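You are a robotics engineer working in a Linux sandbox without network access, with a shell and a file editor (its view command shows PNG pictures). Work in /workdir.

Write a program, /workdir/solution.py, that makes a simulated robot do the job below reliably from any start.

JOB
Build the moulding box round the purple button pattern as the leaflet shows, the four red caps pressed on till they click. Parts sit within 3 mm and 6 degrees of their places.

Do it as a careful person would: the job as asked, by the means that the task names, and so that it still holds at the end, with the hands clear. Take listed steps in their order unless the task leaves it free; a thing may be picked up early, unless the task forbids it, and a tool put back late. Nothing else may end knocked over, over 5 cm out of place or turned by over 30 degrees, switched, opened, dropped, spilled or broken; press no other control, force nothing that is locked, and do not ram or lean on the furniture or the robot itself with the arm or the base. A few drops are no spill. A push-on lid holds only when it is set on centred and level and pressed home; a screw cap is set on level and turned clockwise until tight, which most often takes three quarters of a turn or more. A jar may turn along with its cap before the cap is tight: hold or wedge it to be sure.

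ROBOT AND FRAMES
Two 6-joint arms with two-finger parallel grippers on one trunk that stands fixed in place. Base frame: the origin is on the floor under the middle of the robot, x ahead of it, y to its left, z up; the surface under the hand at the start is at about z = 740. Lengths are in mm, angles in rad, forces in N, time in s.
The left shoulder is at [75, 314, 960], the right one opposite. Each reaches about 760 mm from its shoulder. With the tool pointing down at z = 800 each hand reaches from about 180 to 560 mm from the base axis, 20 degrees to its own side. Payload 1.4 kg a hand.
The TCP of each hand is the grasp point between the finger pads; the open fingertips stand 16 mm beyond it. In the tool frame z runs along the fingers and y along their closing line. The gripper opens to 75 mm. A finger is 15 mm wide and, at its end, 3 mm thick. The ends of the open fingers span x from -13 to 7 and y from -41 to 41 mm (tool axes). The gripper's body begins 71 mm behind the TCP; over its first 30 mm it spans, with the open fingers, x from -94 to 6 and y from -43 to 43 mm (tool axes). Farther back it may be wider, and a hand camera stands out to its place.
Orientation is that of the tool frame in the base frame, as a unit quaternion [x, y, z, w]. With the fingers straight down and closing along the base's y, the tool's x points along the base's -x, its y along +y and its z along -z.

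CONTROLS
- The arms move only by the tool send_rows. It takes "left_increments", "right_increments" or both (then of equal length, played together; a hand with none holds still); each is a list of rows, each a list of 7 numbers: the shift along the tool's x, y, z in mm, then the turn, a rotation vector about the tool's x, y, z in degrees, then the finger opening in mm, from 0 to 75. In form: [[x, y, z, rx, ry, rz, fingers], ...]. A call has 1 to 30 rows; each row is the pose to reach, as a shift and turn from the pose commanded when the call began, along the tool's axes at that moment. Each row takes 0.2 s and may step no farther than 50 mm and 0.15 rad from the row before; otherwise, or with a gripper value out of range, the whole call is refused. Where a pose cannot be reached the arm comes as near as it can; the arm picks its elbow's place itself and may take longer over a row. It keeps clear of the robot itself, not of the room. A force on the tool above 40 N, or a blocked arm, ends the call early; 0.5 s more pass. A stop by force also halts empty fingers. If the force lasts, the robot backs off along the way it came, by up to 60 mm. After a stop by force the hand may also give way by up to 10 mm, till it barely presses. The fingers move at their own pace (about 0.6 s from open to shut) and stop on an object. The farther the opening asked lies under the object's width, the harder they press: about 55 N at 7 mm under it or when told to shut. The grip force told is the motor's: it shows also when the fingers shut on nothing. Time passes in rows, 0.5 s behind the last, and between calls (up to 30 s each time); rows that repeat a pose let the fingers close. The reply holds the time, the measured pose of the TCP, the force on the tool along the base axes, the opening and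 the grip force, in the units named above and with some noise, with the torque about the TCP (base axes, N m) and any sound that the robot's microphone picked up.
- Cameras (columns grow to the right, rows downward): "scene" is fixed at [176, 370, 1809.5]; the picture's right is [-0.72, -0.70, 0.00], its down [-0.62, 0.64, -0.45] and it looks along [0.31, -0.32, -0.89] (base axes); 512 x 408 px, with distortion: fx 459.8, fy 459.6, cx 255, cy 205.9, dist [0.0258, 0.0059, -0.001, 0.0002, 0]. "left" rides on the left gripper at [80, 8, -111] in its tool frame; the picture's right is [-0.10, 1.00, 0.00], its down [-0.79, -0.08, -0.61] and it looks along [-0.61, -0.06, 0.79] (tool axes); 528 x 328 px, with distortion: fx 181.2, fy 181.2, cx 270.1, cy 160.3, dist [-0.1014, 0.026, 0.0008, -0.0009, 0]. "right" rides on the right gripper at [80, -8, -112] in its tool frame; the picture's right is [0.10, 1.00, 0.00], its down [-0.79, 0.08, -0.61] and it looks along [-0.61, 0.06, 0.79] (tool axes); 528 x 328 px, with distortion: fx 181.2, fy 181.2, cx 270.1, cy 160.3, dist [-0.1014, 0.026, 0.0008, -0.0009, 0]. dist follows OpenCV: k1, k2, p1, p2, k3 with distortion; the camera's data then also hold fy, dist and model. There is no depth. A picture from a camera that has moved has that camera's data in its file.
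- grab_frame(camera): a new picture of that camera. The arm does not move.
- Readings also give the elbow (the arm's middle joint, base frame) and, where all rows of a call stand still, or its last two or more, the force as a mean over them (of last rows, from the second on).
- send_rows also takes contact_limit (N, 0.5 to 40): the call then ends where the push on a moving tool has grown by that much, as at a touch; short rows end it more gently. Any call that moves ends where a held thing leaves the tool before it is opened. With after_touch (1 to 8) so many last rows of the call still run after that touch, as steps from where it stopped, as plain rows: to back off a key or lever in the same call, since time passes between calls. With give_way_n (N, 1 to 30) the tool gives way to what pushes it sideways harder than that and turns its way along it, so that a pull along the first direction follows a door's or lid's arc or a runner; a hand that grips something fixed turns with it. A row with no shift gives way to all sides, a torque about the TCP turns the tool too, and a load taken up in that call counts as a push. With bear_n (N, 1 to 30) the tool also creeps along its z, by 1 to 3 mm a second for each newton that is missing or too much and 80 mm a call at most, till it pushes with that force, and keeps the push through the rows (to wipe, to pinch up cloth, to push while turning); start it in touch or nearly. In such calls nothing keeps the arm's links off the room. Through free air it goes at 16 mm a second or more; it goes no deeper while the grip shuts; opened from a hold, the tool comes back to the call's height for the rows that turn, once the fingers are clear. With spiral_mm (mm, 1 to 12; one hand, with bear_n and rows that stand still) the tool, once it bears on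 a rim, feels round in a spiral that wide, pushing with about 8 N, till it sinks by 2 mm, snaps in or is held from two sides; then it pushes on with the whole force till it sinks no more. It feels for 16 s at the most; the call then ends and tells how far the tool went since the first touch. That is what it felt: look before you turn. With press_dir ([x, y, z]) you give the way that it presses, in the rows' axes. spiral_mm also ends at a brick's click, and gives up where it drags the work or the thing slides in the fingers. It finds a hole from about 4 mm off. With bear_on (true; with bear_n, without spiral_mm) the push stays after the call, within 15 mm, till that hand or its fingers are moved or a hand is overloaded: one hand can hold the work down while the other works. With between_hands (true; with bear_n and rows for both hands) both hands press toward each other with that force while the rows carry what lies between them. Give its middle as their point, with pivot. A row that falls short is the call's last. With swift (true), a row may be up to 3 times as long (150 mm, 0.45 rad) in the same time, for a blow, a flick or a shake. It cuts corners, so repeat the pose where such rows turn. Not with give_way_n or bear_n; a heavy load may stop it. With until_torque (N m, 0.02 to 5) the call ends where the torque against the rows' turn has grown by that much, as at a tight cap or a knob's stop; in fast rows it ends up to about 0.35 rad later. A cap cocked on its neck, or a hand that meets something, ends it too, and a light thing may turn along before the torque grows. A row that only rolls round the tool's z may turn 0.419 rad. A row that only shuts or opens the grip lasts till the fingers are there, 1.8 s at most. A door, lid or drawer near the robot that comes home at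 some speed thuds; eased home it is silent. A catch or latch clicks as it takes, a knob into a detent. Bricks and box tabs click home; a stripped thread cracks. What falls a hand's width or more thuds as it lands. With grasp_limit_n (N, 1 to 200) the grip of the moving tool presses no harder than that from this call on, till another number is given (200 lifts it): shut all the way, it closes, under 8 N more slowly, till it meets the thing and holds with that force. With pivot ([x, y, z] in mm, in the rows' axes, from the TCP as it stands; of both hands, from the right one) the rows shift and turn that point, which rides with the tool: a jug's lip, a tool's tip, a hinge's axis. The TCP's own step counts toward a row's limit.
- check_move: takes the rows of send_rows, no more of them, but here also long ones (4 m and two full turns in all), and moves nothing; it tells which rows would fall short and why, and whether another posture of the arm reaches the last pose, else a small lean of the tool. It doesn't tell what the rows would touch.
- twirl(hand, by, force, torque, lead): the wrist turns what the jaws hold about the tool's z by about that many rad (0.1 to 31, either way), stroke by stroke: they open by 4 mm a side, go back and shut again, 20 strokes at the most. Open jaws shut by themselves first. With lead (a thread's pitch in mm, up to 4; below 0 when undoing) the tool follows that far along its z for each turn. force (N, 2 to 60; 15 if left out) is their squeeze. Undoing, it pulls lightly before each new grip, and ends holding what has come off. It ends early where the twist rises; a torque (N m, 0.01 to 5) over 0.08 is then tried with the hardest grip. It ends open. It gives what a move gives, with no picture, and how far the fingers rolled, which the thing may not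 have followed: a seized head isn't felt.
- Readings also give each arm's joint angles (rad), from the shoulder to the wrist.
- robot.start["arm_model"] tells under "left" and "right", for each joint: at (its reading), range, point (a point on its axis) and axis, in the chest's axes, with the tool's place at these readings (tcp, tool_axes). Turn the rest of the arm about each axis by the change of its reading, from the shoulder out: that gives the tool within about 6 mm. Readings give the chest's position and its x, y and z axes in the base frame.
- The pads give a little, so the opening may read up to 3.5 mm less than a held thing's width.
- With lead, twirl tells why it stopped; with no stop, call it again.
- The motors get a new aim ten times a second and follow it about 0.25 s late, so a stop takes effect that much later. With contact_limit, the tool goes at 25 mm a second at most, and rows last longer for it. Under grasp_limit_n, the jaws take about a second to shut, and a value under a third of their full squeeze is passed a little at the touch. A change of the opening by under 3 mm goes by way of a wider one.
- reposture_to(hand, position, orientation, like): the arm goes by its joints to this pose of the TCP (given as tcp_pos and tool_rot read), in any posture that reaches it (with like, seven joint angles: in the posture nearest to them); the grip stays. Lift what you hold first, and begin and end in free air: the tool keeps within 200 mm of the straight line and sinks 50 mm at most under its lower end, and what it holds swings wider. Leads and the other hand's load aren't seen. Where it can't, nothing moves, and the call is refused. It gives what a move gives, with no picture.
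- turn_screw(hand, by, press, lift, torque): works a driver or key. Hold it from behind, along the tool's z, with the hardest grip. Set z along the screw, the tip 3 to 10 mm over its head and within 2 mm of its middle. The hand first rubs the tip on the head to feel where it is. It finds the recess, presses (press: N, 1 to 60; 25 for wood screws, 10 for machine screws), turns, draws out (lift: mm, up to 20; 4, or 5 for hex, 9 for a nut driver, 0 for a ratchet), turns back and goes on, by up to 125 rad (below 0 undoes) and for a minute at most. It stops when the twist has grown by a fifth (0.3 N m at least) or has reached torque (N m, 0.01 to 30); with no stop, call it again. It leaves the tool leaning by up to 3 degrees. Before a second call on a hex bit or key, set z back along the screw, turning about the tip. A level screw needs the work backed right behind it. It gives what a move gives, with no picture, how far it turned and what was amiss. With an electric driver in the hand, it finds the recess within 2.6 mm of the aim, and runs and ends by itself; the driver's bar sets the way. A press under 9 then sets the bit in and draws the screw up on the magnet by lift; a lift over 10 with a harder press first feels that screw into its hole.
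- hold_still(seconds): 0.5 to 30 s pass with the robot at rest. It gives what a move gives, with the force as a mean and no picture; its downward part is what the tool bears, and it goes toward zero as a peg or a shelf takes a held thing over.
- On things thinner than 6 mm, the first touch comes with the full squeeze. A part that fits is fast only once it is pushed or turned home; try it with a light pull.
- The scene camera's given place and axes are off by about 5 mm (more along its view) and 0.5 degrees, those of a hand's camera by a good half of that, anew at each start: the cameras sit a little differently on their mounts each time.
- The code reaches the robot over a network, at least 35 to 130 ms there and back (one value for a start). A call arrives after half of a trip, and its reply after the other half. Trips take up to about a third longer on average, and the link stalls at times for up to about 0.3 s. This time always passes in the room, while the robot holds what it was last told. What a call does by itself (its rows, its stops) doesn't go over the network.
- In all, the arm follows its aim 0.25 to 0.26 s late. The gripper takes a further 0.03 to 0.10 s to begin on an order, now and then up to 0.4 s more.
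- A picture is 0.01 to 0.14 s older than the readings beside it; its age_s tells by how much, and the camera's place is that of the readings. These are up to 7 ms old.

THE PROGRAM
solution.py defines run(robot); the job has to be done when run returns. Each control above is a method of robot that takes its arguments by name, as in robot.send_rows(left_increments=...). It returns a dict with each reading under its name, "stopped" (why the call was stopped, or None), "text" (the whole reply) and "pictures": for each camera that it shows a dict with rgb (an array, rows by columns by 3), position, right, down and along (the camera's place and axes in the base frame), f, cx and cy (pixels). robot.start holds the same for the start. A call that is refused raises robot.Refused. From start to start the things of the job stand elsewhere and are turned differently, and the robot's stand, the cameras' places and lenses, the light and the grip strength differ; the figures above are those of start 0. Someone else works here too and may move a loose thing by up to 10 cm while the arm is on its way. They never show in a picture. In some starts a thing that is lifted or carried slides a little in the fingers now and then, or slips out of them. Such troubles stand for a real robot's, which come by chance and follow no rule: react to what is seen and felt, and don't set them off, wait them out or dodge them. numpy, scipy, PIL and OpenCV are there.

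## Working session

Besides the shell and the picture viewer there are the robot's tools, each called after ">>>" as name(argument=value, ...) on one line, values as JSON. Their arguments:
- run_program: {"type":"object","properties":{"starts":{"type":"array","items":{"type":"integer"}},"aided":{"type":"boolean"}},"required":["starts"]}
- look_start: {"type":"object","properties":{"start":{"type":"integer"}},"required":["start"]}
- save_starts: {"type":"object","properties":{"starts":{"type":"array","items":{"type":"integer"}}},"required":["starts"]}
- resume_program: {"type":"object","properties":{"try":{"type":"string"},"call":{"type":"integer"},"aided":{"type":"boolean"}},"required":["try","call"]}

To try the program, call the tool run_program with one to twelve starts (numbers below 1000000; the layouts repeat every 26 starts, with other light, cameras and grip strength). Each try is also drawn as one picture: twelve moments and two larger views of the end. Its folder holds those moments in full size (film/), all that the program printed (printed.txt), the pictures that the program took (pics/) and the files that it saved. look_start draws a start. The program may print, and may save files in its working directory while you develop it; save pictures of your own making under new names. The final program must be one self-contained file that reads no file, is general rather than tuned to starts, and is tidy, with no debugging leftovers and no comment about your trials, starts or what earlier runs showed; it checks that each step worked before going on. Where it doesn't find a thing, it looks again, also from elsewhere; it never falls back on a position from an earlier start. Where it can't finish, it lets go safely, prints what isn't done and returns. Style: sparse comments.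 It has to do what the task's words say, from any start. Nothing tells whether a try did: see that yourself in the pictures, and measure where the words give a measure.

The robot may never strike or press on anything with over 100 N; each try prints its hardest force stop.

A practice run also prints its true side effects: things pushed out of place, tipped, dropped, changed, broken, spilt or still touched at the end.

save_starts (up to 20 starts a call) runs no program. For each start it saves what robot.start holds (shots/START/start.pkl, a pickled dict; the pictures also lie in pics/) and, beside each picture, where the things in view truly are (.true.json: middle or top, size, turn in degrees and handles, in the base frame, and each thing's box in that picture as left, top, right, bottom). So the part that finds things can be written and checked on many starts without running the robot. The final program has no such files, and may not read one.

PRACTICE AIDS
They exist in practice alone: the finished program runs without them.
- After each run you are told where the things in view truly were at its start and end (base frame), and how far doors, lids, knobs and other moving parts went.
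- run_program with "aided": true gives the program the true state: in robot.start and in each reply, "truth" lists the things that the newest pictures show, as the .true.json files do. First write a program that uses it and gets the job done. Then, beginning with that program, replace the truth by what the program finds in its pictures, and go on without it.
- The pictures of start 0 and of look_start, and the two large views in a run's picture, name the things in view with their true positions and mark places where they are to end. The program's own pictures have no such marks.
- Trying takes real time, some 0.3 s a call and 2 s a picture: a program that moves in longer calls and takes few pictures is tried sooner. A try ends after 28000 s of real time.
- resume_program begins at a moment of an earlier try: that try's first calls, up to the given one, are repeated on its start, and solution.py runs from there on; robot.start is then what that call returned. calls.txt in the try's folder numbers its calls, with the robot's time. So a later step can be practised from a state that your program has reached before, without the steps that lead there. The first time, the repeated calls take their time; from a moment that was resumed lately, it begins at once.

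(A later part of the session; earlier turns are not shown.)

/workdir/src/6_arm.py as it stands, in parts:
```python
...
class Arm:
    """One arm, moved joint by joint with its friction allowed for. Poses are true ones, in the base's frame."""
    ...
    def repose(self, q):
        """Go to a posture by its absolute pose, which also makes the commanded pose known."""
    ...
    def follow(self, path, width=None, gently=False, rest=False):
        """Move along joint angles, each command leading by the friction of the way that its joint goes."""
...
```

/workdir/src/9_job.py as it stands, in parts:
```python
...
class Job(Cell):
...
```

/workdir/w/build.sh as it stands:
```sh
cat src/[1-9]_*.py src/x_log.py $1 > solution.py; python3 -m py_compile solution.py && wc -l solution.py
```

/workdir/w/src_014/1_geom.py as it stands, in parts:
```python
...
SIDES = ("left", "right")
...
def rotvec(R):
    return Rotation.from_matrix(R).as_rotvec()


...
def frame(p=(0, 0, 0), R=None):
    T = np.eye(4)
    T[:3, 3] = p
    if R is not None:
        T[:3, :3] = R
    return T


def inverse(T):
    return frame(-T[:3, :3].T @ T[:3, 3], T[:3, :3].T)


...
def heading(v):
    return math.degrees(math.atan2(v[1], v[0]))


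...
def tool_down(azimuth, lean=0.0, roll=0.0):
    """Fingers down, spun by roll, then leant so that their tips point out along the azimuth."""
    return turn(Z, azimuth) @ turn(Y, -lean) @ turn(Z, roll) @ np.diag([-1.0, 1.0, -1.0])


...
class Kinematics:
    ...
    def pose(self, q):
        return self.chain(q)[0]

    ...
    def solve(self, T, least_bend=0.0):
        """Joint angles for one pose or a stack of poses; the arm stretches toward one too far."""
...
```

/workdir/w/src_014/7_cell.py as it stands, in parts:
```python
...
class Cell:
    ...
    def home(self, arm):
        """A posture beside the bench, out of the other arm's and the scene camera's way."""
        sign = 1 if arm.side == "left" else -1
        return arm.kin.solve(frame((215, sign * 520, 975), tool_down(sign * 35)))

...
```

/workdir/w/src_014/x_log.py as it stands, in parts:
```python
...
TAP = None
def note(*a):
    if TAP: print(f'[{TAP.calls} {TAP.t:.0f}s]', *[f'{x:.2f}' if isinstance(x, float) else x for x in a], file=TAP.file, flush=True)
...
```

```bash
cd /workdir; for r in $(ls runs | grep -v 015 | grep -v 014 | grep -v 013); do echo $r $(grep -c reposture runs/$r/calls.txt) $(wc -l < runs/$r/calls.txt); done; for s in 9 13 14 16 17 21; do echo "--- $s"; grep -E "GOAL|BEFORE|AFTER|CHECK" runs/015_start$s/trace.txt | cut -c1-120 | head -14; done; grep -vE "settle|kick" runs/015_start11/trace.txt | sed -n 18,50p | cut -c1-170
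```

```text
003_start3
004_start0 0 59
005_start0 0 169
005_start11 0 169
005_start3 0 169
006_start0 0 151
007_start0 0 141
008_start1 0 81
008_start7 0 80
009_start0 17 83
010_start0 0 122
011_start0 0 58
012_start0 1 140
--- 9
[37 82s] GOAL pattern [-0.    0.   17.18] lean 42.60 q [ 0.37  1.09  1.    0.63  0.89 -1.08]
[47 99s] BEFORE [ 1.03 -1.09  0.  ] [ 1.57 -0.96  2.68  0.23 -0.53 -0.22]
[49 119s] AFTER [ 8.11  2.09  0.89  4.03 -7.46 -0.32]
[56 127s] BEFORE [-0.57  2.43  0.  ] [ 0.39  2.61  3.92 -0.32 -0.3  -0.05]
[58 147s] AFTER [11.56 10.98  0.39  4.65 -5.47 -0.7 ]
[67 156s] BEFORE [-0.8 -0.6  0. ] [-0.83 -0.88  4.68  0.32 -0.28 -0.02]
[69 176s] AFTER [ 6.56  0.03 -1.62  0.51 -7.08 -2.19]
[76 184s] BEFORE [ 0.34 -1.97  0.  ] [ 1.38 -1.16  4.78  0.69  0.06  0.04]
[78 204s] AFTER [10.32  7.71  5.94 11.01 -7.89  1.22]
[85 212s] BEFORE [-0.32 -1.47  0.  ] [ 0.59 -1.38  3.47 -0.41 -0.35  0.02]
[87 232s] AFTER [ 6.46  1.15 -1.44  2.16 -4.95  0.53]
[95 240s] BEFORE [ 2.58 -1.53  0.  ] [ 2.06 -1.17  4.61 -0.27 -0.03 -0.2 ]
[97 260s] AFTER [10.62  2.17 -0.59  2.82 -6.04  2.45]
[104 267s] CHECK 0.98 91 [ 0.29  0.32 -0.56 -0.07  0.15 -0.42]
--- 13
[35 77s] GOAL pattern [ 0.   0.  15.3] lean 7.21 q [0.33 0.99 1.14 0.97 1.43 1.94]
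[44 96s] BEFORE [ 0.99 -1.13  0.  ] [-2.16 -1.37  1.78  0.    0.66  0.15]
[46 116s] AFTER [ 7.3   0.77 -1.33 -0.14 -3.85 -0.02]
[55 124s] BEFORE [ 1.53 -1.98  0.  ] [ 0.89 -3.24  4.06 -0.37  0.01 -0.31]
[57 143s] AFTER [12.53  1.23 -1.09  0.16 -6.64  1.05]
[68 155s] BEFORE [ 0.37 -0.93  0.  ] [-2.95 -3.03  1.55 -0.24  0.71  0.01]
[70 173s] AFTER [  6.1    2.22  18.45   7.86 -11.91   0.53]
[79 182s] BEFORE [-0.14  1.99  0.  ] [-2.44  0.32  3.75 -0.7   0.53  0.1 ]
[81 202s] AFTER [11.7   8.63  2.16  3.36 -8.1   1.51]
[89 210s] BEFORE [1.33 0.7  0.  ] [ 0.27 -0.89  1.63 -0.56  0.4  -0.21]
[91 230s] AFTER [ 8.78  1.32  0.35  0.98 -6.41  1.34]
[99 237s] BEFORE [ 2.83 -1.    0.  ] [ 1.76 -2.08  3.83  0.25  0.18 -0.09]
[101 256s] AFTER [13.34  1.01 -1.3   0.81 -6.11  0.45]
[108 264s] CHECK 0.99 135 [-0.44  1.21  6.17 -7.09  1.66  0.25]
--- 14
[37 79s] GOAL short wall [  0. -68.  20.] lean 41.37 q [0.38 0.63 1.83 0.04 1.79 0.31]
[48 94s] BEFORE [ 0.73 -1.31  0.  ] [ 0.29 -1.21  2.9  -0.23  0.17  0.01]
[50 106s] AFTER [ 3.36  0.8  -2.35  0.07 -2.06  0.27]
[58 113s] BEFORE [-1.6   1.92  0.  ] [-1.63  2.12  3.57  0.22  0.23  0.03]
[60 132s] AFTER [ 12.88  16.71 -24.17   5.02 -10.19   0.58]
[66 136s] BEFORE [-0.29 -0.96  0.  ] [-0.54 -1.87  2.22 -0.19  0.4   0.15]
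[68 149s] AFTER [ 2.63  0.52 -4.16  0.72 -2.96  0.39]
[75 155s] BEFORE [ 1.27 -1.54  0.  ] [ 1.03 -1.64  4.16 -0.24 -0.09  0.35]
[77 174s] AFTER [10.78 -2.07 -1.24  2.04 -8.88 -0.16]
[84 180s] BEFORE [-0.95 -1.16  0.  ] [-1.47 -0.22  5.06  0.49  0.12  0.06]
[86 186s] AFTER [  6.31   1.63 -14.05   1.09  -1.97  -0.05]
[92 190s] BEFORE [-2.86 -0.89  0.  ] [-2.35 -0.26  2.38  0.17  0.36  0.54]
[94 215s] AFTER [  6.65   1.56 -38.35   1.75  -6.84   0.41]
[98 219s] CHECK 0.88 26 [ 0.07  0.68  5.79  0.35 -1.56 -0.6 ]
--- 16
[34 78s] GOAL short wall [  0. -68.  20.] lean 36.07 q [0.57 1.05 0.98 0.6  1.89 0.44]
[41 90s] BEFORE [-1.37 -0.61  0.  ] [-2.03 -0.14  4.53 -0.41  0.05  0.  ]
[43 113s] AFTER [  3.14  -1.28 -47.05  -1.62  -4.13  -0.07]
[54 126s] BEFORE [-2.27  1.06  0.  ] [-4.23  5.48  1.06  0.59  0.97 -0.09]
[56 144s] AFTER [-0.79  5.24 -1.27 -0.58 -4.19 -0.14]
[67 157s] BEFORE [0.83 0.56 0.  ] [-1.42  1.09  3.21 -0.02  0.88  0.07]
[69 175s] AFTER [ 0.73 -1.1   3.19 -2.72 -1.62 -0.16]
[77 184s] BEFORE [-1.15  1.63  0.  ] [-2.07  0.95  3.34 -0.25  0.5  -0.04]
[79 194s] AFTER [  6.65  -1.27 -11.32  -0.64  -1.62  -0.06]
[89 204s] BEFORE [-1.09 -1.03  0.  ] [-0.85 -1.4   3.19 -0.43  0.65  0.14]
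[91 224s] AFTER [ 6.4  -3.17  0.9  -2.23 -3.14  1.42]
[102 236s] BEFORE [2.97 0.41 0.  ] [ 1.33  0.75  5.92  0.09 -0.36 -0.17]
[104 244s] AFTER [  4.68  -1.4  -18.32  -0.31  -0.94  -0.29]
[108 248s] CHECK 0.57 46 [-0.07 -2.37  1.75  0.92  0.64 -1.6 ]
--- 17
[34 73s] GOAL notched wall [52.  0. 36.] lean 35.92 q [0.37 0.93 1.09 0.5  1.8  0.25]
[41 83s] BEFORE [ 0.84 -1.24  0.  ] [ 0.89 -0.97  4.54  0.56 -0.34  0.27]
[43 105s] AFTER [  0.52  -0.66 -42.67   0.14  -0.82   0.04]
[53 114s] BEFORE [1.33 2.12 0.  ] [ 1.63  1.54  5.01  0.46  0.08 -0.22]
[55 122s] AFTER [-0.18  0.21 -8.13  0.25  7.4   0.2 ]
[63 129s] BEFORE [-0.94 -0.35  0.  ] [-1.22 -0.73  2.76 -0.51  0.78 -0.2 ]
[65 142s] AFTER [ 17.63  -6.25 -42.11  -1.39  -3.63   0.32]
[76 151s] BEFORE [-1.35  1.48  0.  ] [-1.36  1.63  3.34 -0.26  0.18 -0.1 ]
[78 164s] AFTER [ 17.95  -4.15 -42.4   -1.26  -4.17   0.4 ]
[86 171s] BEFORE [0.33 1.46 0.  ] [-0.16  1.55  2.6  -0.35  0.64 -0.17]
[88 183s] AFTER [ 17.41  -4.   -38.76  -2.01  -3.84   0.62]
[99 194s] BEFORE [-2.26  1.98  0.  ] [-1.81  0.99  4.7  -0.37  0.55 -0.2 ]
[101 204s] AFTER [ 1.71  0.03 -5.83 -2.07  4.51  0.08]
[105 208s] CHECK 0.99 235 [ 0.71 -0.04 -0.28  0.03  0.59 -0.22]
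--- 21
[36 75s] GOAL notched wall [52.  0. 36.] lean 36.41 q [0.38 0.96 1.03 0.55 1.84 0.29]
[43 85s] BEFORE [ 0.29 -1.47  0.  ] [ 0.16 -0.65  3.55  0.5  -0.02  0.21]
[45 107s] AFTER [  0.89  -0.41 -42.37   0.45  -1.04   0.17]
[56 118s] BEFORE [-1.97 -1.54  0.  ] [-1.56 -2.33  5.02 -0.28  0.16 -0.13]
[58 124s] AFTER [ 0.   -3.05 -6.6  -5.88  3.7   0.56]
[65 130s] BEFORE [-0.25 -0.97  0.  ] [ 0.66 -0.43  6.23 -0.52  0.   -0.08]
[67 142s] AFTER [ 18.22  -7.8  -41.13  -1.98  -4.47  -0.05]
[78 152s] BEFORE [1.7  1.06 0.  ] [ 2.41  1.36  3.31  0.01 -0.01 -0.  ]
[80 165s] AFTER [ 17.67  -4.4  -44.05  -1.53  -3.53   0.04]
[89 173s] BEFORE [-1.02 -1.1   0.  ] [-0.71 -1.77  3.64 -0.22  0.43 -0.27]
[91 192s] AFTER [ 0.1  -2.74 -4.19 -3.53  0.43  0.4 ]
[99 198s] BEFORE [ 2.98 -0.37  0.  ] [ 3.09  0.08  4.09 -0.22 -0.16 -0.04]
[101 211s] AFTER [ 18.42  -5.43 -44.55  -1.19  -4.39   0.31]
[105 216s] CHECK 0.84 221 [  1.65  -0.03   3.47   1.17 -18.02   1.14]
[24 55s] FETCH cone left 0.57 [-211.29 -126.04    1.51] lean 0.00 opening 34 rise 27.10
[27 79s] look left q 1.00 71 [ 0.17 -1.24  0.45 -0.02 -0.09  0.05] sd [0.99 1.99 1.37 0.21 0.33 0.09]
[27 79s] locate cone 0.98 62 [-0.92  0.77 -0.02 -0.45 -0.86  1.36]
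[27 79s]   again 0.94 62 [ 0.   -0.03 -0.   -0.03 -0.04  0.13] [-212.2  -125.29    1.51] 0.05
[37 86s] look left q 1.00 71 [-0.07  0.03  0.05 -0.06  0.16 -0.08] sd [0.98 1.96 1.37 0.21 0.33 0.09]
[37 86s] locate cone 0.95 125 [-0.03 -0.2  -0.09 -0.16 -0.64 -0.1 ]
[37 86s]   again 0.96 123 [ 0.01 -0.02 -0.   -0.01 -0.05 -0.01] [-212.22 -125.51    1.51] 0.05
[46 93s] look left q 1.00 71 [-0.02 -0.04  0.02 -0.01  0.01 -0.01] sd [0.98 1.96 1.37 0.21 0.33 0.09]
[46 93s] locate cone 0.96 125 [-0.1   0.01 -0.12 -0.05 -0.64  0.31]
[46 93s]   again 0.94 124 [ 0.03 -0.01 -0.01 -0.   -0.04 -0.25] [-212.28 -125.51    1.5 ] 0.05
[55 99s] look left q 1.00 71 [-0.07 -0.05  0.02  0.    0.01  0.  ] sd [0.98 1.96 1.38 0.21 0.33 0.09]
[55 99s] locate cone 0.95 123 [ 0.05  0.04 -0.13 -0.42 -0.62 -0.11]
[55 99s]   again 0.96 124 [ 0.06 -0.02 -0.01 -0.03 -0.06 -0.13] [-212.17 -125.49    1.5 ] 0.07
[64 106s] look left q 1.00 70 [ 0.01 -0.03  0.03 -0.   -0.   -0.  ] sd [0.98 1.96 1.38 0.21 0.33 0.09]
[64 106s] locate cone 0.93 123 [ 0.04  0.06 -0.13 -0.21 -0.55 -0.06]
[64 106s]   again 0.93 123 [ 0.02 -0.02 -0.   -0.02 -0.06 -0.12] [-212.12 -125.44    1.51] 0.06
[67 109s] shut 0.00 16
[70 112s] FETCH cone left 0.43 [-212.12 -125.44    1.51] lean 0.06 opening 34 rise 27.12
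[72 120s] look left q 0.89 73 [ 0.01  0.19  0.07  0.02 -0.05  0.07] sd [0.99 1.91 1.37 0.21 0.32 0.09]
[72 120s] locate cone 0.88 60 [ 0.12  0.42 -0.16  0.26  0.25 -0.75]
[72 120s]   again 0.90 60 [ 0.08 -0.   -0.01  0.01  0.01 -0.15] [-211.91 -125.02    1.5 ] 0.01
[82 128s] look left q 1.00 72 [ 0.42  0.09 -0.38  0.05  0.04  0.04] sd [0.97 1.9  1.35 0.21 0.31 0.08]
[82 128s] locate cone 0.90 120 [-0.18 -0.11 -0.25  0.13 -0.01 -0.26]
[82 128s]   again 0.91 120 [ 0.1  -0.01 -0.02  0.01  0.   -0.27] [-211.99 -125.14    1.49] 0.01
[91 134s] look left q 1.00 70 [ 0.11 -0.08 -0.01  0.   -0.    0.02] sd [0.97 1.91 1.34 0.21 0.31 0.08]
[91 134s] locate cone 0.90 120 [-0.08  0.02 -0.27 -0.05 -0.03 -0.22]
[91 134s]   again 0.91 120 [ 0.11 -0.03 -0.02 -0.    0.    0.05] [-211.96 -125.15    1.49] 0.00
[100 141s] look left q 1.00 71 [-0.13  0.09  0.09 -0.01 -0.02 -0.01] sd [0.96 1.9  1.34 0.21 0.3  0.08]
[100 141s] locate cone 0.92 121 [-0.2  -0.11 -0.25  0.3   0.01 -0.05]
[100 141s]   again 0.93 121 [ 0.1  -0.02 -0.02  0.02  0.01  0.  ] [-212.05 -125.28    1.49] 0.02
[109 148s] look left q 1.00 71 [-0.17  0.12  0.1  -0.02 -0.01  0.  ] sd [0.95 1.9  1.34 0.21 0.3  0.08]
[109 148s] locate cone 0.92 120 [-0.12  0.02 -0.21 -0.25 -0.18  0.04]
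[109 148s]   again 0.92 120 [ 0.09 -0.04 -0.01 -0.01 -0.01  0.07] [-212.09 -125.3     1.5 ] 0.01grep: runs/003_start3/calls.txt: No such file or directory
bash: runs/003_start3/calls.txt: No such file or directory
```

```bash
cd /workdir; sed -n 30,62p runs/015_start11/trace.txt | cut -c1-150; sed -n '/^def run/,$p' runs/009_start0/solution.py | head -60; head -c 3000 runs/009_start0/printed.txt
```

```text
[37 86s] look left q 1.00 71 [-0.07  0.03  0.05 -0.06  0.16 -0.08] sd [0.98 1.96 1.37 0.21 0.33 0.09]
[37 86s] locate cone 0.95 125 [-0.03 -0.2  -0.09 -0.16 -0.64 -0.1 ]
[37 86s]   again 0.96 123 [ 0.01 -0.02 -0.   -0.01 -0.05 -0.01] [-212.22 -125.51    1.51] 0.05
[37 86s] settle [ -0.49  -0.86 -57.58   0.02  -1.11   1.2 ]
[38 87s] settle [ -0.93  -0.67 -57.57   0.05  -1.06   1.18]
[39 88s] settle [ -0.84  -0.59 -57.57   0.06  -1.06   1.19]
[40 89s] settle [ -0.84  -0.59 -57.57   0.06  -1.06   1.19]
[41 90s] settle [ -0.79  -0.42 -57.41   0.07  -1.07   1.19]
[42 90s] settle [ -0.79  -0.42 -57.41   0.07  -1.07   1.19]
[43 91s] settle [ -0.76  -0.41 -57.33   0.06  -1.07   1.23]
[44 92s] settle [ -0.67  -0.33 -57.33   0.07  -1.07   1.24]
[46 93s] look left q 1.00 71 [-0.02 -0.04  0.02 -0.01  0.01 -0.01] sd [0.98 1.96 1.37 0.21 0.33 0.09]
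[46 93s] locate cone 0.96 125 [-0.1   0.01 -0.12 -0.05 -0.64  0.31]
[46 93s]   again 0.94 124 [ 0.03 -0.01 -0.01 -0.   -0.04 -0.25] [-212.28 -125.51    1.5 ] 0.05
[46 93s] settle [ -0.22  -0.52 -57.25   0.03  -1.1    1.32]
[47 94s] settle [ -0.64  -0.2  -57.23   0.05  -1.05   1.3 ]
[48 94s] settle [ -0.64  -0.2  -57.23   0.05  -1.05   1.3 ]
[49 95s] settle [ -0.55  -0.13 -57.15   0.06  -1.05   1.31]
[50 96s] settle [ -0.55  -0.13 -57.15   0.06  -1.05   1.31]
[51 97s] settle [ -0.45  -0.01 -56.82   0.06  -1.06   1.32]
[52 98s] settle [ -0.37  -0.   -56.82   0.05  -1.06   1.33]
[53 98s] settle [ -0.37  -0.   -56.82   0.05  -1.06   1.33]
[55 99s] look left q 1.00 71 [-0.07 -0.05  0.02  0.    0.01  0.  ] sd [0.98 1.96 1.38 0.21 0.33 0.09]
[55 99s] locate cone 0.95 123 [ 0.05  0.04 -0.13 -0.42 -0.62 -0.11]
[55 99s]   again 0.96 124 [ 0.06 -0.02 -0.01 -0.03 -0.06 -0.13] [-212.17 -125.49    1.5 ] 0.07
[55 99s] settle [  0.23  -0.1  -56.84  -0.    -1.11   1.14]
[56 100s] settle [ -0.26   0.05 -56.65   0.03  -1.07   1.1 ]
[57 101s] settle [ -0.23   0.13 -56.57   0.03  -1.07   1.15]
[58 102s] settle [ -0.23   0.13 -56.57   0.03  -1.07   1.15]
[59 103s] settle [ -0.17   0.21 -56.42   0.05  -1.06   1.15]
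[60 104s] settle [ -0.17   0.28 -56.43   0.06  -1.06   1.15]
[61 104s] settle [ -0.17   0.28 -56.43   0.06  -1.06   1.15]
[62 105s] settle [ -0.17   0.27 -56.34   0.06  -1.06   1.15]
def run(robot):
    arm = Arm(robot, 'right'); K = arm.kin
    def raw(rows, **kw):
        arm.take(robot.send_rows(right_increments=[[*map(float, r), 10.0] for r in rows], **kw))
    q0 = np.array([0.0, 1.15, 0.24 + 0.16, 0.5, 1.57, 0]); note(K.pose(q0)[:3, 3])
    arm.follow(np.linspace(arm.q, q0, 20)[1:], 10); arm.send([q0] * 2)
    z = [0] * 6
    for name, rows in (('zero1', [z]), ('zero8', [z] * 8), ('tiny1', [[0, 0.01, 0, 0, 0, 0]]), ('outback', [[0, 3, 0, 0, 0, 0], z]), ('outback8', [[0, 3, 0, 0, 0, 0]] + [z] * 8),
                       ('far', [[0, 30, 0, 0, 0, 0], z]), ('far8', [[0, 30, 0, 0, 0, 0]] + [z] * 8), ('roll', [[0, 0, 0, 0, 0, 2], z])):
        for k in range(8):
            raw(rows); note(name, (arm.q - q0) * 1000)
    q0 = np.array([0.3, 0.7, 1.3, 0.7, 1.57, 0])
    def rep(q):
        T = K.pose(q)
        arm.take(robot.reposture_to(hand='right', position=T[:3, 3].tolist(), orientation=Rotation.from_matrix(T[:3, :3]).as_quat().tolist(), like=[float(v) for v in np.insert(q, 2, 0)]))
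    rep(q0); note(arm.reply['text'])
    d = np.array([20, 60, 50, -50, 40, 40]) / 1000
    for k in range(8):
        q = q0 + RNG.uniform(-0.004, 0.004, 6)
        rep(q - d); note('rep-', (q - d - arm.q) * 1000); rep(q + d); note('rep+', (q + d - arm.q) * 1000)
cpu 1 calls 83
```

```bash
cd /workdir; python3 - <<'EOF'
import pickle, numpy as np
np.set_printoptions(precision=2,suppress=True,linewidth=200)
L,K=pickle.load(open('runs/015_start11/log.pkl','rb'))
for n in (26,28,29,30,38):
    name,kw,r=L[n]; print(n,name,{k:(np.array(v)[-1] if 'incr' in k else v) for k,v in kw.items()}); print('   ',[l for l in r['text'].split('\n') if l.startswith('left') or not l.startswith(('right','chest','truth'))])
print(np.array(L[0][2]['arm_model']['left']['range']))
EOF
grep -E "rep[-+]" runs/009_start0/trace.txt | head -16
```

```text
26 send_rows {'left_increments': array([-283.95,  -64.59,  102.45,    1.41,   -2.45,   60.83,   34.  ])}
    ['time_s: 78.8', 'left_tcp_pos: [238.0, -161.3, 825.1]', 'left_tool_rot: [0.999, -0.002, -0.009, 0.037]', 'left_contact_force: [-1.6, 7.2, 0.9]', 'left_ft_torque: [0.1, 0.0, 0.1]', 'left_width: 33.8', 'left_finger_force: 0.1', 'left_joint angles: [1.274, 0.862, 0.0, 1.215, 0.998, 1.532, -1.871]', 'left_elbow: [121.6, 88.1, 1132.1]', "left hand out of reach, approached as far as the arm can: row 15 (row 15: the arm would meet the robot's body; short by 13.0 mm and 0.017 rad)", "left joints allow a turn about the tool's z of: [0.175, 0.0]"]
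28 send_rows {'left_increments': array([-3.89, -7.8 , 72.35,  1.16,  1.43, -1.64, 34.  ]), 'give_way_n': 30}
    ['time_s: 80.0', 'left_tcp_pos: [238.0, -161.4, 825.0]', 'left_tool_rot: [0.999, -0.002, -0.009, 0.037]', 'left_contact_force: [-1.1, 8.0, 1.7]', 'left_ft_torque: [0.12, 0.09, 0.09]', 'left_width: 33.8', 'left_finger_force: 0.1', 'left_joint angles: [1.274, 0.862, 0.0, 1.215, 0.997, 1.532, -1.871]', 'left_elbow: [121.6, 88.1, 1132.1]', "left hand out of reach, approached as far as the arm can: row 1 (row 1: the arm would meet the robot's body; short by 25.0 mm and 0.035 rad)", "left joints allow a turn about the tool's z of: [0.175, 0.0]"]
29 send_rows {'left_increments': array([-1.97, -4.76, 57.35,  1.91, -0.22, -0.84, 34.  ]), 'give_way_n': 30}
    ['time_s: 80.8', 'left_tcp_pos: [237.9, -161.5, 825.0]', 'left_tool_rot: [0.999, -0.002, -0.009, 0.037]', 'left_contact_force: [-1.8, 6.5, 1.1]', 'left_ft_torque: [0.12, 0.03, 0.1]', 'left_width: 33.8', 'left_finger_force: 0.1', 'left_joint angles: [1.274, 0.864, 0.0, 1.215, 0.997, 1.532, -1.871]', 'left_elbow: [121.6, 88.1, 1132.1]', "left hand out of reach, approached as far as the arm can: row 1 (row 1: the arm would meet the robot's body; short by 25.0 mm and 0.017 rad)", "left joints allow a turn about the tool's z of: [0.175, 0.0]"]
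30 send_rows {'left_increments': array([-1.89, -4.85, 57.24,  1.91, -0.22, -0.85, 34.  ]), 'give_way_n': 30}
    ['time_s: 81.5', 'left_tcp_pos: [237.8, -161.5, 824.9]', 'left_tool_rot: [0.999, -0.002, -0.009, 0.037]', 'left_contact_force: [-1.2, 6.5, 1.9]', 'left_ft_torque: [0.11, 0.04, 0.08]', 'left_width: 33.8', 'left_finger_force: 0.1', 'left_joint angles: [1.276, 0.864, 0.0, 1.213, 0.997, 1.532, -1.871]', 'left_elbow: [121.6, 88.1, 1132.1]', "left hand out of reach, approached as far as the arm can: row 1 (row 1: the arm would meet the robot's body; short by 25.0 mm and 0.017 rad)", "left joints allow a turn about the tool's z of: [0.175, 0.0]"]
38 send_rows {'left_increments': array([-1.93, -4.9 , 56.72,  1.87, -0.33, -0.78, 34.  ]), 'give_way_n': 30}
    ['time_s: 87.3', 'left_tcp_pos: [237.4, -161.8, 824.7]', 'left_tool_rot: [0.999, -0.003, -0.009, 0.037]', 'left_contact_force: [-1.1, 6.2, 2.1]', 'left_ft_torque: [0.11, 0.04, 0.07]', 'left_width: 33.8', 'left_finger_force: 0.0', 'left_joint angles: [1.276, 0.864, 0.0, 1.213, 0.997, 1.532, -1.871]', 'left_elbow: [123.9, 87.8, 1128.7]', "left hand out of reach, approached as far as the arm can: row 1 (row 1: the arm would meet the robot's body; short by 25.0 mm and 0.017 rad)", "left joints allow a turn about the tool's z of: [0.175, 0.0]"]
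[[-2.58  3.02]
 [-1.54  2.06]
 [ 0.    0.  ]
 [ 0.03  3.05]
 [-1.54  1.54]
 [ 0.03  3.11]
 [-2.06  2.06]]
[68 101s] rep- [ -7.27 -26.2   16.25 -11.46 -26.11 -20.47]
[69 102s] rep+ [  6.54  20.71  12.54 -36.64  23.94  19.83]
[70 103s] rep- [ -4.26 -39.09 -13.51  29.5  -22.79 -20.86]
[71 104s] rep+ [  5.4   23.09   1.46 -28.42  25.82  21.9 ]
[72 105s] rep- [ -6.67 -34.13 -12.99  31.01 -26.08 -23.74]
[73 106s] rep+ [  7.19  18.93   4.72 -31.39  27.38  19.5 ]
[74 107s] rep- [ -5.02 -35.54 -10.62  30.23 -23.62 -19.77]
[75 108s] rep+ [  5.34  18.98   3.67 -32.49  24.57  23.84]
[76 108s] rep- [ -7.56 -32.55 -17.67  31.24 -27.17 -22.01]
[77 109s] rep+ [  6.62  16.78  11.26 -35.8   24.82  20.68]
[78 110s] rep- [ -7.18 -33.01 -12.49  31.22 -26.74 -22.01]
[79 111s] rep+ [  6.55  18.36   8.06 -33.71  25.38  21.05]
[80 112s] rep- [ -6.23 -34.79 -18.21  33.63 -24.43 -22.07]
[81 113s] rep+ [  4.81  21.3    5.4  -31.49  23.63  21.28]
[82 114s] rep- [ -5.88 -28.89 -23.27  39.43 -25.19 -22.6 ]
[83 115s] rep+ [  6.25  13.99  13.92 -35.54  27.    22.14]
```

```bash
cd /workdir; cat > w/e4.py <<'EOF'

import re
@logged
def run(robot):
    arms = [Arm(robot, s) for s in SIDES]; job = Job(robot); arms = job.arms
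    for arm in arms:
        arm.follow(np.linspace(arm.q, job.home(arm), 10)[1:]); arm.repose(job.home(arm))
    arm = arms[1]; q0 = np.array([0.4, 0.9, 1.2, 0.6, 1.57, 0.0]); q0[1] -= 0.25
    arm.repose(q0); c = q0.copy()
    def go(d, tag):
        nonlocal c
        q = arm.q; c = c + d; t = TAP.t; arm.repose(c); note(tag, 'dc', d * 1000, 'dq', (arm.q - q) * 1000, 'lag', (c - arm.q) * 1000, TAP.t - t)
    s = np.array([1, 1, 1, 1, 1, 1.0])
    go(s * 0.07, 'big')
    for k in range(6): go(s * 0.001, 'creep')
    for k in range(3): go(s * 0.003, 'creep')
    go(s * 0, 'zero')
    go(-np.array([10, 45, 22, 55, 44, 36]) / 1000, 'reverse')
    for k in range(10): go(-s * 0.002, 'creep')
    go(np.array([10, 45, 22, 55, 44, 36]) / 1000, 'reverse')
    for k in range(10): go(s * 0.002, 'creep')
    for j in range(6):
        for k in range(3): go(np.eye(6)[j] * 0.002, 'single')
    arm.repose(job.home(arm))
    out = []
    for arm in arms:
        sign = 1 if arm.side == 'left' else -1
        for y in (-250, -150, -50, 50, 150, 250):
            if sign * y < -200: continue
            for roll, lean in ((0, 0), (100, 0), (-100, 0), (0, -20), (0, 25)):
                az = heading(np.array([250, y, 0]) - arm.kin.base)
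                R = tool_down(az, lean, roll)
                for z in (760, 840):
                    poses = [frame((x, y, z), R) for x in range(340, 99, -10)]
                    q = arm.kin.solve(poses[0])
                    mid = [arm.kin.pose(a) for a in np.linspace(arm.command, q, 6)[1:-1]]
                    S = inverse(arm.kin.pose(arm.command))
                    rows = [[*(S @ T)[:3, 3].tolist(), *np.degrees(rotvec((S @ T)[:3, :3])).tolist(), 40] for T in mid + poses]
                    try: text = robot.inner.check_move(**{arm.side + '_increments': rows})['text']
                    except robot.Refused as e: text = 'REFUSED ' + str(e)
                    out.append((arm.side, y, roll, lean, z, poses, text))
    pickle.dump(out, open('probe.pkl', 'wb'))
EOF
sh w/build.sh w/e4.py
```

```text
1948 solution.py
```

>>> run_program(starts=[11])

```text
start 11: the program ran to its end; ended at 59 s after 157 calls; force stops 0; side effects: none; picture: runs/016_start11/film.png
truly, at the start (base frame, mm): purple button pattern middle [315.0, -20.0, 758.0], turned -90.0 degrees; green locating cone middle [253.0, -147.0, 750.0], turned -173.0 degrees; notched mould wall middle [495.0, 225.0, 773.0], turned -90.0 degrees; short mould wall middle [375.0, 225.0, 773.0], turned -90.0 degrees; green locating cone middle [456.0, -215.0, 759.0], turned -134.0 degrees; notched mould wall middle [555.0, 225.0, 773.0], turned -90.0 degrees; short mould wall middle [435.0, 225.0, 773.0], turned -90.0 degrees; grey sprue bridge middle [498.0, -339.0, 757.0], turned 6.0 degrees; yellow sprue pin middle [344.0, -384.0, 784.0], turned -14.0 degrees; red post cap middle [563.0, -188.0, 756.0], turned -64.0 degrees; red post cap middle [390.0, -369.0, 756.0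], turned -171.0 degrees; red post cap middle [298.0, -158.0, 756.0], turned -75.0 degrees; red post cap middle [569.0, -329.0, 756.0], turned 80.0 degrees; slotted mould base middle [465.0, -20.0, 786.0], turned -90.0 degrees; mould work board middle [530.0, -20.0, 757.0], turned -90.0 degrees; mould leaflet middle [694.0, -20.0, 882.0], turned -90.0 degrees
truly, at the end (base frame, mm): purple button pattern middle [315.0, -20.0, 758.0], turned -90.0 degrees; green locating cone middle [253.0, -147.0, 750.0], turned -173.0 degrees; notched mould wall middle [495.0, 225.0, 773.0], turned -90.0 degrees; short mould wall middle [375.0, 225.0, 773.0], turned -90.0 degrees; green locating cone middle [456.0, -215.0, 759.0], turned -134.0 degrees; notched mould wall middle [555.0, 225.0, 773.0], turned -90.0 degrees; short mould wall middle [435.0, 225.0, 773.0], turned -90.0 degrees; grey sprue bridge middle [498.0, -339.0, 757.0], turned 6.0 degrees; yellow sprue pin middle [344.0, -384.0, 784.0], turned -14.0 degrees; red post cap middle [563.0, -188.0, 756.0], turned -64.0 degrees; red post cap middle [390.0, -369.0, 756.0], turned -171.0 degrees; red post cap middle [298.0, -158.0, 756.0], turned -75.0 degrees; red post cap middle [569.0, -329.0, 756.0], turned 80.0 degrees
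cpu 3 calls 57
```

```bash
cd /workdir; grep -v TEXT runs/016_start11/trace.txt | cut -c1-170; python3 - <<'EOF'
import pickle,re
P=pickle.load(open('/workdir/runs/016_start11/probe.pkl','rb'))
print(P[10][-1][:900])
EOF
```

```text
[6 13s] big dc [70. 70. 70. 70. 70. 70.] dq [52.93 71.36 49.25 12.31 44.48 67.33] lag [ 2.14 19.54  6.12 22.23 26.92 21.57] 0.80
[7 14s] creep dc [1. 1. 1. 1. 1. 1.] dq [ 2.    2.36  0.82  5.11  9.71 10.94] lag [ 1.14 18.18  6.3  18.12 18.22 11.63] 0.70
[8 14s] creep dc [1. 1. 1. 1. 1. 1.] dq [ 1.24  0.29  0.18 -0.22  5.08 -0.74] lag [ 0.91 18.88  7.12 19.34 14.13 13.37] 0.80
[9 15s] creep dc [1. 1. 1. 1. 1. 1.] dq [0.13 0.19 0.06 1.18 0.62 2.59] lag [ 1.77 19.7   8.06 19.16 14.51 11.77] 0.70
[10 16s] creep dc [1. 1. 1. 1. 1. 1.] dq [ 0.37  0.03  0.19  0.01 -0.68 -0.38] lag [ 2.41 20.66  8.87 20.15 16.19 13.16] 0.80
[11 17s] creep dc [1. 1. 1. 1. 1. 1.] dq [ 0.44  0.36  1.88 -0.08  0.5   1.49] lag [ 2.97 21.3   7.99 21.24 16.7  12.66] 0.80
[12 18s] creep dc [1. 1. 1. 1. 1. 1.] dq [1.1  0.4  0.4  2.02 5.2  4.13] lag [ 2.87 21.9   8.59 20.22 12.5   9.53] 0.70
[13 18s] creep dc [3. 3. 3. 3. 3. 3.] dq [-0.13 -0.15  4.97  2.1   1.4  -0.02] lag [ 5.99 25.05  6.62 21.12 14.1  12.55] 0.80
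[14 19s] creep dc [3. 3. 3. 3. 3. 3.] dq [ 2.99  0.6   7.29 -0.1   2.28 -0.38] lag [ 6.   27.44  2.32 24.22 14.81 15.93] 0.80
[15 20s] creep dc [3. 3. 3. 3. 3. 3.] dq [-0.23  0.71 -0.2   2.19 -0.2   6.83] lag [ 9.23 29.74  5.52 25.04 18.01 12.1 ] 0.70
[16 21s] zero dc [0. 0. 0. 0. 0. 0.] dq [ 0.07 -0.34  1.04 -0.37 -0.02  2.04] lag [ 9.16 30.07  4.48 25.41 18.03 10.06] 0.80
[17 21s] reverse dc [-10. -45. -22. -55. -44. -36.] dq [ -1.43  -1.14  -3.48  -2.7   -9.82 -10.06] lag [  0.59 -13.79 -14.04 -26.89 -16.15 -15.88] 0.80
[18 22s] creep dc [-2. -2. -2. -2. -2. -2.] dq [-1.1  -0.56 -2.81 -4.11 -5.88 -3.41] lag [ -0.31 -15.23 -13.23 -24.77 -12.27 -14.47] 0.70
[19 23s] creep dc [-2. -2. -2. -2. -2. -2.] dq [ -1.23  -0.41   0.04 -10.2    0.05  -2.7 ] lag [ -1.08 -16.81 -15.27 -16.57 -14.32 -13.77] 0.80
[20 24s] creep dc [-2. -2. -2. -2. -2. -2.] dq [-1.29  0.69 -1.93  1.61 -0.48 -2.28] lag [ -1.79 -19.51 -15.33 -20.18 -15.85 -13.49] 0.70
[21 24s] creep dc [-2. -2. -2. -2. -2. -2.] dq [ 0.13 -0.11 -0.46 -2.64  0.15 -2.17] lag [ -3.92 -21.4  -16.88 -19.53 -17.99 -13.32] 0.80
[22 25s] creep dc [-2. -2. -2. -2. -2. -2.] dq [-0.73 -0.89  0.3  -6.6  -2.77 -2.92] lag [ -5.19 -22.5  -19.18 -14.93 -17.22 -12.4 ] 0.80
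[23 26s] creep dc [-2. -2. -2. -2. -2. -2.] dq [-0.27  0.31 -1.1  -0.2  -2.16 -2.71] lag [ -6.92 -24.81 -20.08 -16.74 -17.06 -11.69] 0.70
[24 27s] creep dc [-2. -2. -2. -2. -2. -2.] dq [ 0.   -0.14 -2.16 -0.11 -0.4   0.78] lag [ -8.92 -26.68 -19.92 -18.63 -18.66 -14.47] 0.80
[25 27s] creep dc [-2. -2. -2. -2. -2. -2.] dq [-4.36 -0.4  -8.74  0.39 -6.11 -7.28] lag [ -6.56 -28.28 -13.18 -21.01 -14.54  -9.19] 0.70
[26 28s] creep dc [-2. -2. -2. -2. -2. -2.] dq [-1.52 -0.43  0.03 -0.65 -0.81  0.39] lag [ -7.04 -29.84 -15.21 -22.36 -15.73 -11.58] 0.80
[27 29s] creep dc [-2. -2. -2. -2. -2. -2.] dq [ -0.95  -0.01 -10.77   0.09  -1.93  -0.5 ] lag [ -8.09 -31.83  -6.45 -24.45 -15.8  -13.08] 0.80
[28 30s] reverse dc [10. 45. 22. 55. 44. 36.] dq [1.26 1.16 2.91 3.94 7.45 6.67] lag [ 0.65 12.01 12.64 26.61 20.74 16.26] 0.80
[29 30s] creep dc [2. 2. 2. 2. 2. 2.] dq [ 1.36 -0.17  8.01  4.02  5.74  3.71] lag [ 1.3  14.18  6.63 24.59 17.01 14.55] 0.70
[30 31s] creep dc [2. 2. 2. 2. 2. 2.] dq [ 0.7   0.61 -0.28  6.43  0.28  3.  ] lag [ 2.6  15.57  8.92 20.16 18.72 13.54] 0.80
[31 32s] creep dc [2. 2. 2. 2. 2. 2.] dq [ 0.62 -0.44  3.52 -0.09  0.08  0.91] lag [ 3.98 18.01  7.4  22.25 20.64 14.64] 0.80
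[32 33s] creep dc [2. 2. 2. 2. 2. 2.] dq [ 0.69  0.89 -1.15  7.1   4.64  4.9 ] lag [ 5.3  19.12 10.56 17.16 18.   11.74] 0.70
[33 34s] creep dc [2. 2. 2. 2. 2. 2.] dq [ 0.05 -0.37  1.34 -0.16 -0.2  -0.62] lag [ 7.24 21.49 11.22 19.32 20.2  14.35] 0.80
[34 34s] creep dc [2. 2. 2. 2. 2. 2.] dq [1.76 0.25 0.51 0.33 6.49 5.48] lag [ 7.48 23.24 12.7  20.99 15.71 10.87] 0.70
[35 35s] creep dc [2. 2. 2. 2. 2. 2.] dq [2.37 2.38 4.89 8.67 0.85 1.66] lag [ 7.11 22.86  9.82 14.31 16.86 11.21] 0.80
[36 36s] creep dc [2. 2. 2. 2. 2. 2.] dq [1.26 0.07 0.46 0.33 2.96 0.19] lag [ 7.85 24.78 11.35 15.98 15.9  13.02] 0.80
[37 37s] creep dc [2. 2. 2. 2. 2. 2.] dq [ 2.41 -0.85  2.71  0.25  1.93 -0.  ] lag [ 7.44 27.64 10.64 17.73 15.97 15.03] 0.70
[38 37s] creep dc [2. 2. 2. 2. 2. 2.] dq [ 0.97  1.41  1.23  1.44 -0.48  5.32] lag [ 8.46 28.23 11.41 18.3  18.44 11.7 ] 0.80
[39 38s] single dc [2. 0. 0. 0. 0. 0.] dq [ 2.99 -0.17  1.82 -1.76  4.46  0.54] lag [ 7.48 28.4   9.59 20.06 13.98 11.16] 0.70
[40 39s] single dc [2. 0. 0. 0. 0. 0.] dq [ 1.61 -0.03  0.31  0.24  0.33  1.1 ] lag [ 7.87 28.43  9.28 19.82 13.65 10.06] 0.80
[41 40s] single dc [2. 0. 0. 0. 0. 0.] dq [2.51 0.03 0.23 0.17 0.69 1.48] lag [ 7.35 28.4   9.05 19.65 12.96  8.58] 0.80
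[42 40s] single dc [0. 2. 0. 0. 0. 0.] dq [ 0.11  0.45 -0.52  1.   -0.    0.76] lag [ 7.24 29.95  9.57 18.65 12.96  7.82] 0.70
[43 41s] single dc [0. 2. 0. 0. 0. 0.] dq [ 0.06  4.95  0.13  0.32 -0.54  0.35] lag [ 7.18 26.99  9.44 18.33 13.5   7.46] 0.80
[44 42s] single dc [0. 2. 0. 0. 0. 0.] dq [ 0.49 -0.3   1.26 -0.52  0.95 -0.76] lag [ 6.69 29.29  8.18 18.85 12.55  8.22] 0.80
[45 43s] single dc [0. 0. 2. 0. 0. 0.] dq [ 0.07  0.23  0.21 -0.02 -0.01  0.04] lag [ 6.62 29.07  9.97 18.87 12.56  8.18] 0.70
[46 44s] single dc [0. 0. 2. 0. 0. 0.] dq [ 0.58  0.67  5.65 -0.18  1.56  0.24] lag [ 6.04 28.4   6.32 19.05 11.01  7.95] 0.80
[47 44s] single dc [0. 0. 2. 0. 0. 0.] dq [ 0.04  0.13  0.13  0.5   0.43 -0.1 ] lag [ 6.   28.27  8.19 18.54 10.58  8.04] 0.70
[48 45s] single dc [0. 0. 0. 2. 0. 0.] dq [ 0.18  1.53 -0.33  0.16  1.17  0.24] lag [ 5.82 26.74  8.52 20.38  9.41  7.8 ] 0.80
[49 46s] single dc [0. 0. 0. 2. 0. 0.] dq [ 0.49 -0.44  1.43 -0.54 -0.07 -0.62] lag [ 5.32 27.19  7.09 22.92  9.47  8.43] 0.80
[50 46s] single dc [0. 0. 0. 2. 0. 0.] dq [-0.14 -0.4   0.28  7.31 -1.3   0.18] lag [ 5.46 27.59  6.8  17.61 10.77  8.24] 0.70
[51 47s] single dc [0. 0. 0. 0. 2. 0.] dq [ 0.14  0.38  0.03  0.28 -0.22  0.23] lag [ 5.32 27.21  6.77 17.32 12.99  8.01] 0.80
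[52 48s] single dc [0. 0. 0. 0. 2. 0.] dq [-0.07  0.02  0.24  0.12  0.01 -0.02] lag [ 5.39 27.2   6.53 17.2  14.98  8.03] 0.70
[53 49s] single dc [0. 0. 0. 0. 2. 0.] dq [ 0.04  3.22 -1.53  6.85  2.06 -0.03] lag [ 5.35 23.97  8.06 10.35 14.91  8.06] 0.80
[54 50s] single dc [0. 0. 0. 0. 0. 2.] dq [ 0.    0.17  0.07  0.42 -0.19  0.18] lag [ 5.35 23.8   7.99  9.92 15.11  9.89] 0.80
[55 50s] single dc [0. 0. 0. 0. 0. 2.] dq [ 0.22 -0.05  0.07  0.07 -0.03  0.08] lag [ 5.13 23.85  7.93  9.85 15.14 11.8 ] 0.70
[56 51s] single dc [0. 0. 0. 0. 0. 2.] dq [ 0.3   0.17  0.04 -0.08  0.39  0.  ] lag [ 4.83 23.69  7.89  9.93 14.74 13.8 ] 0.80
left hand would fall short: row 18, 19, 20, 21, 22, 23, 24, 25, 26, 27, 28, 29 (row 18: the arm would meet the robot's body; short by 13.0 mm and 0.0 rad; no clear posture reaches the last pose from here)
```

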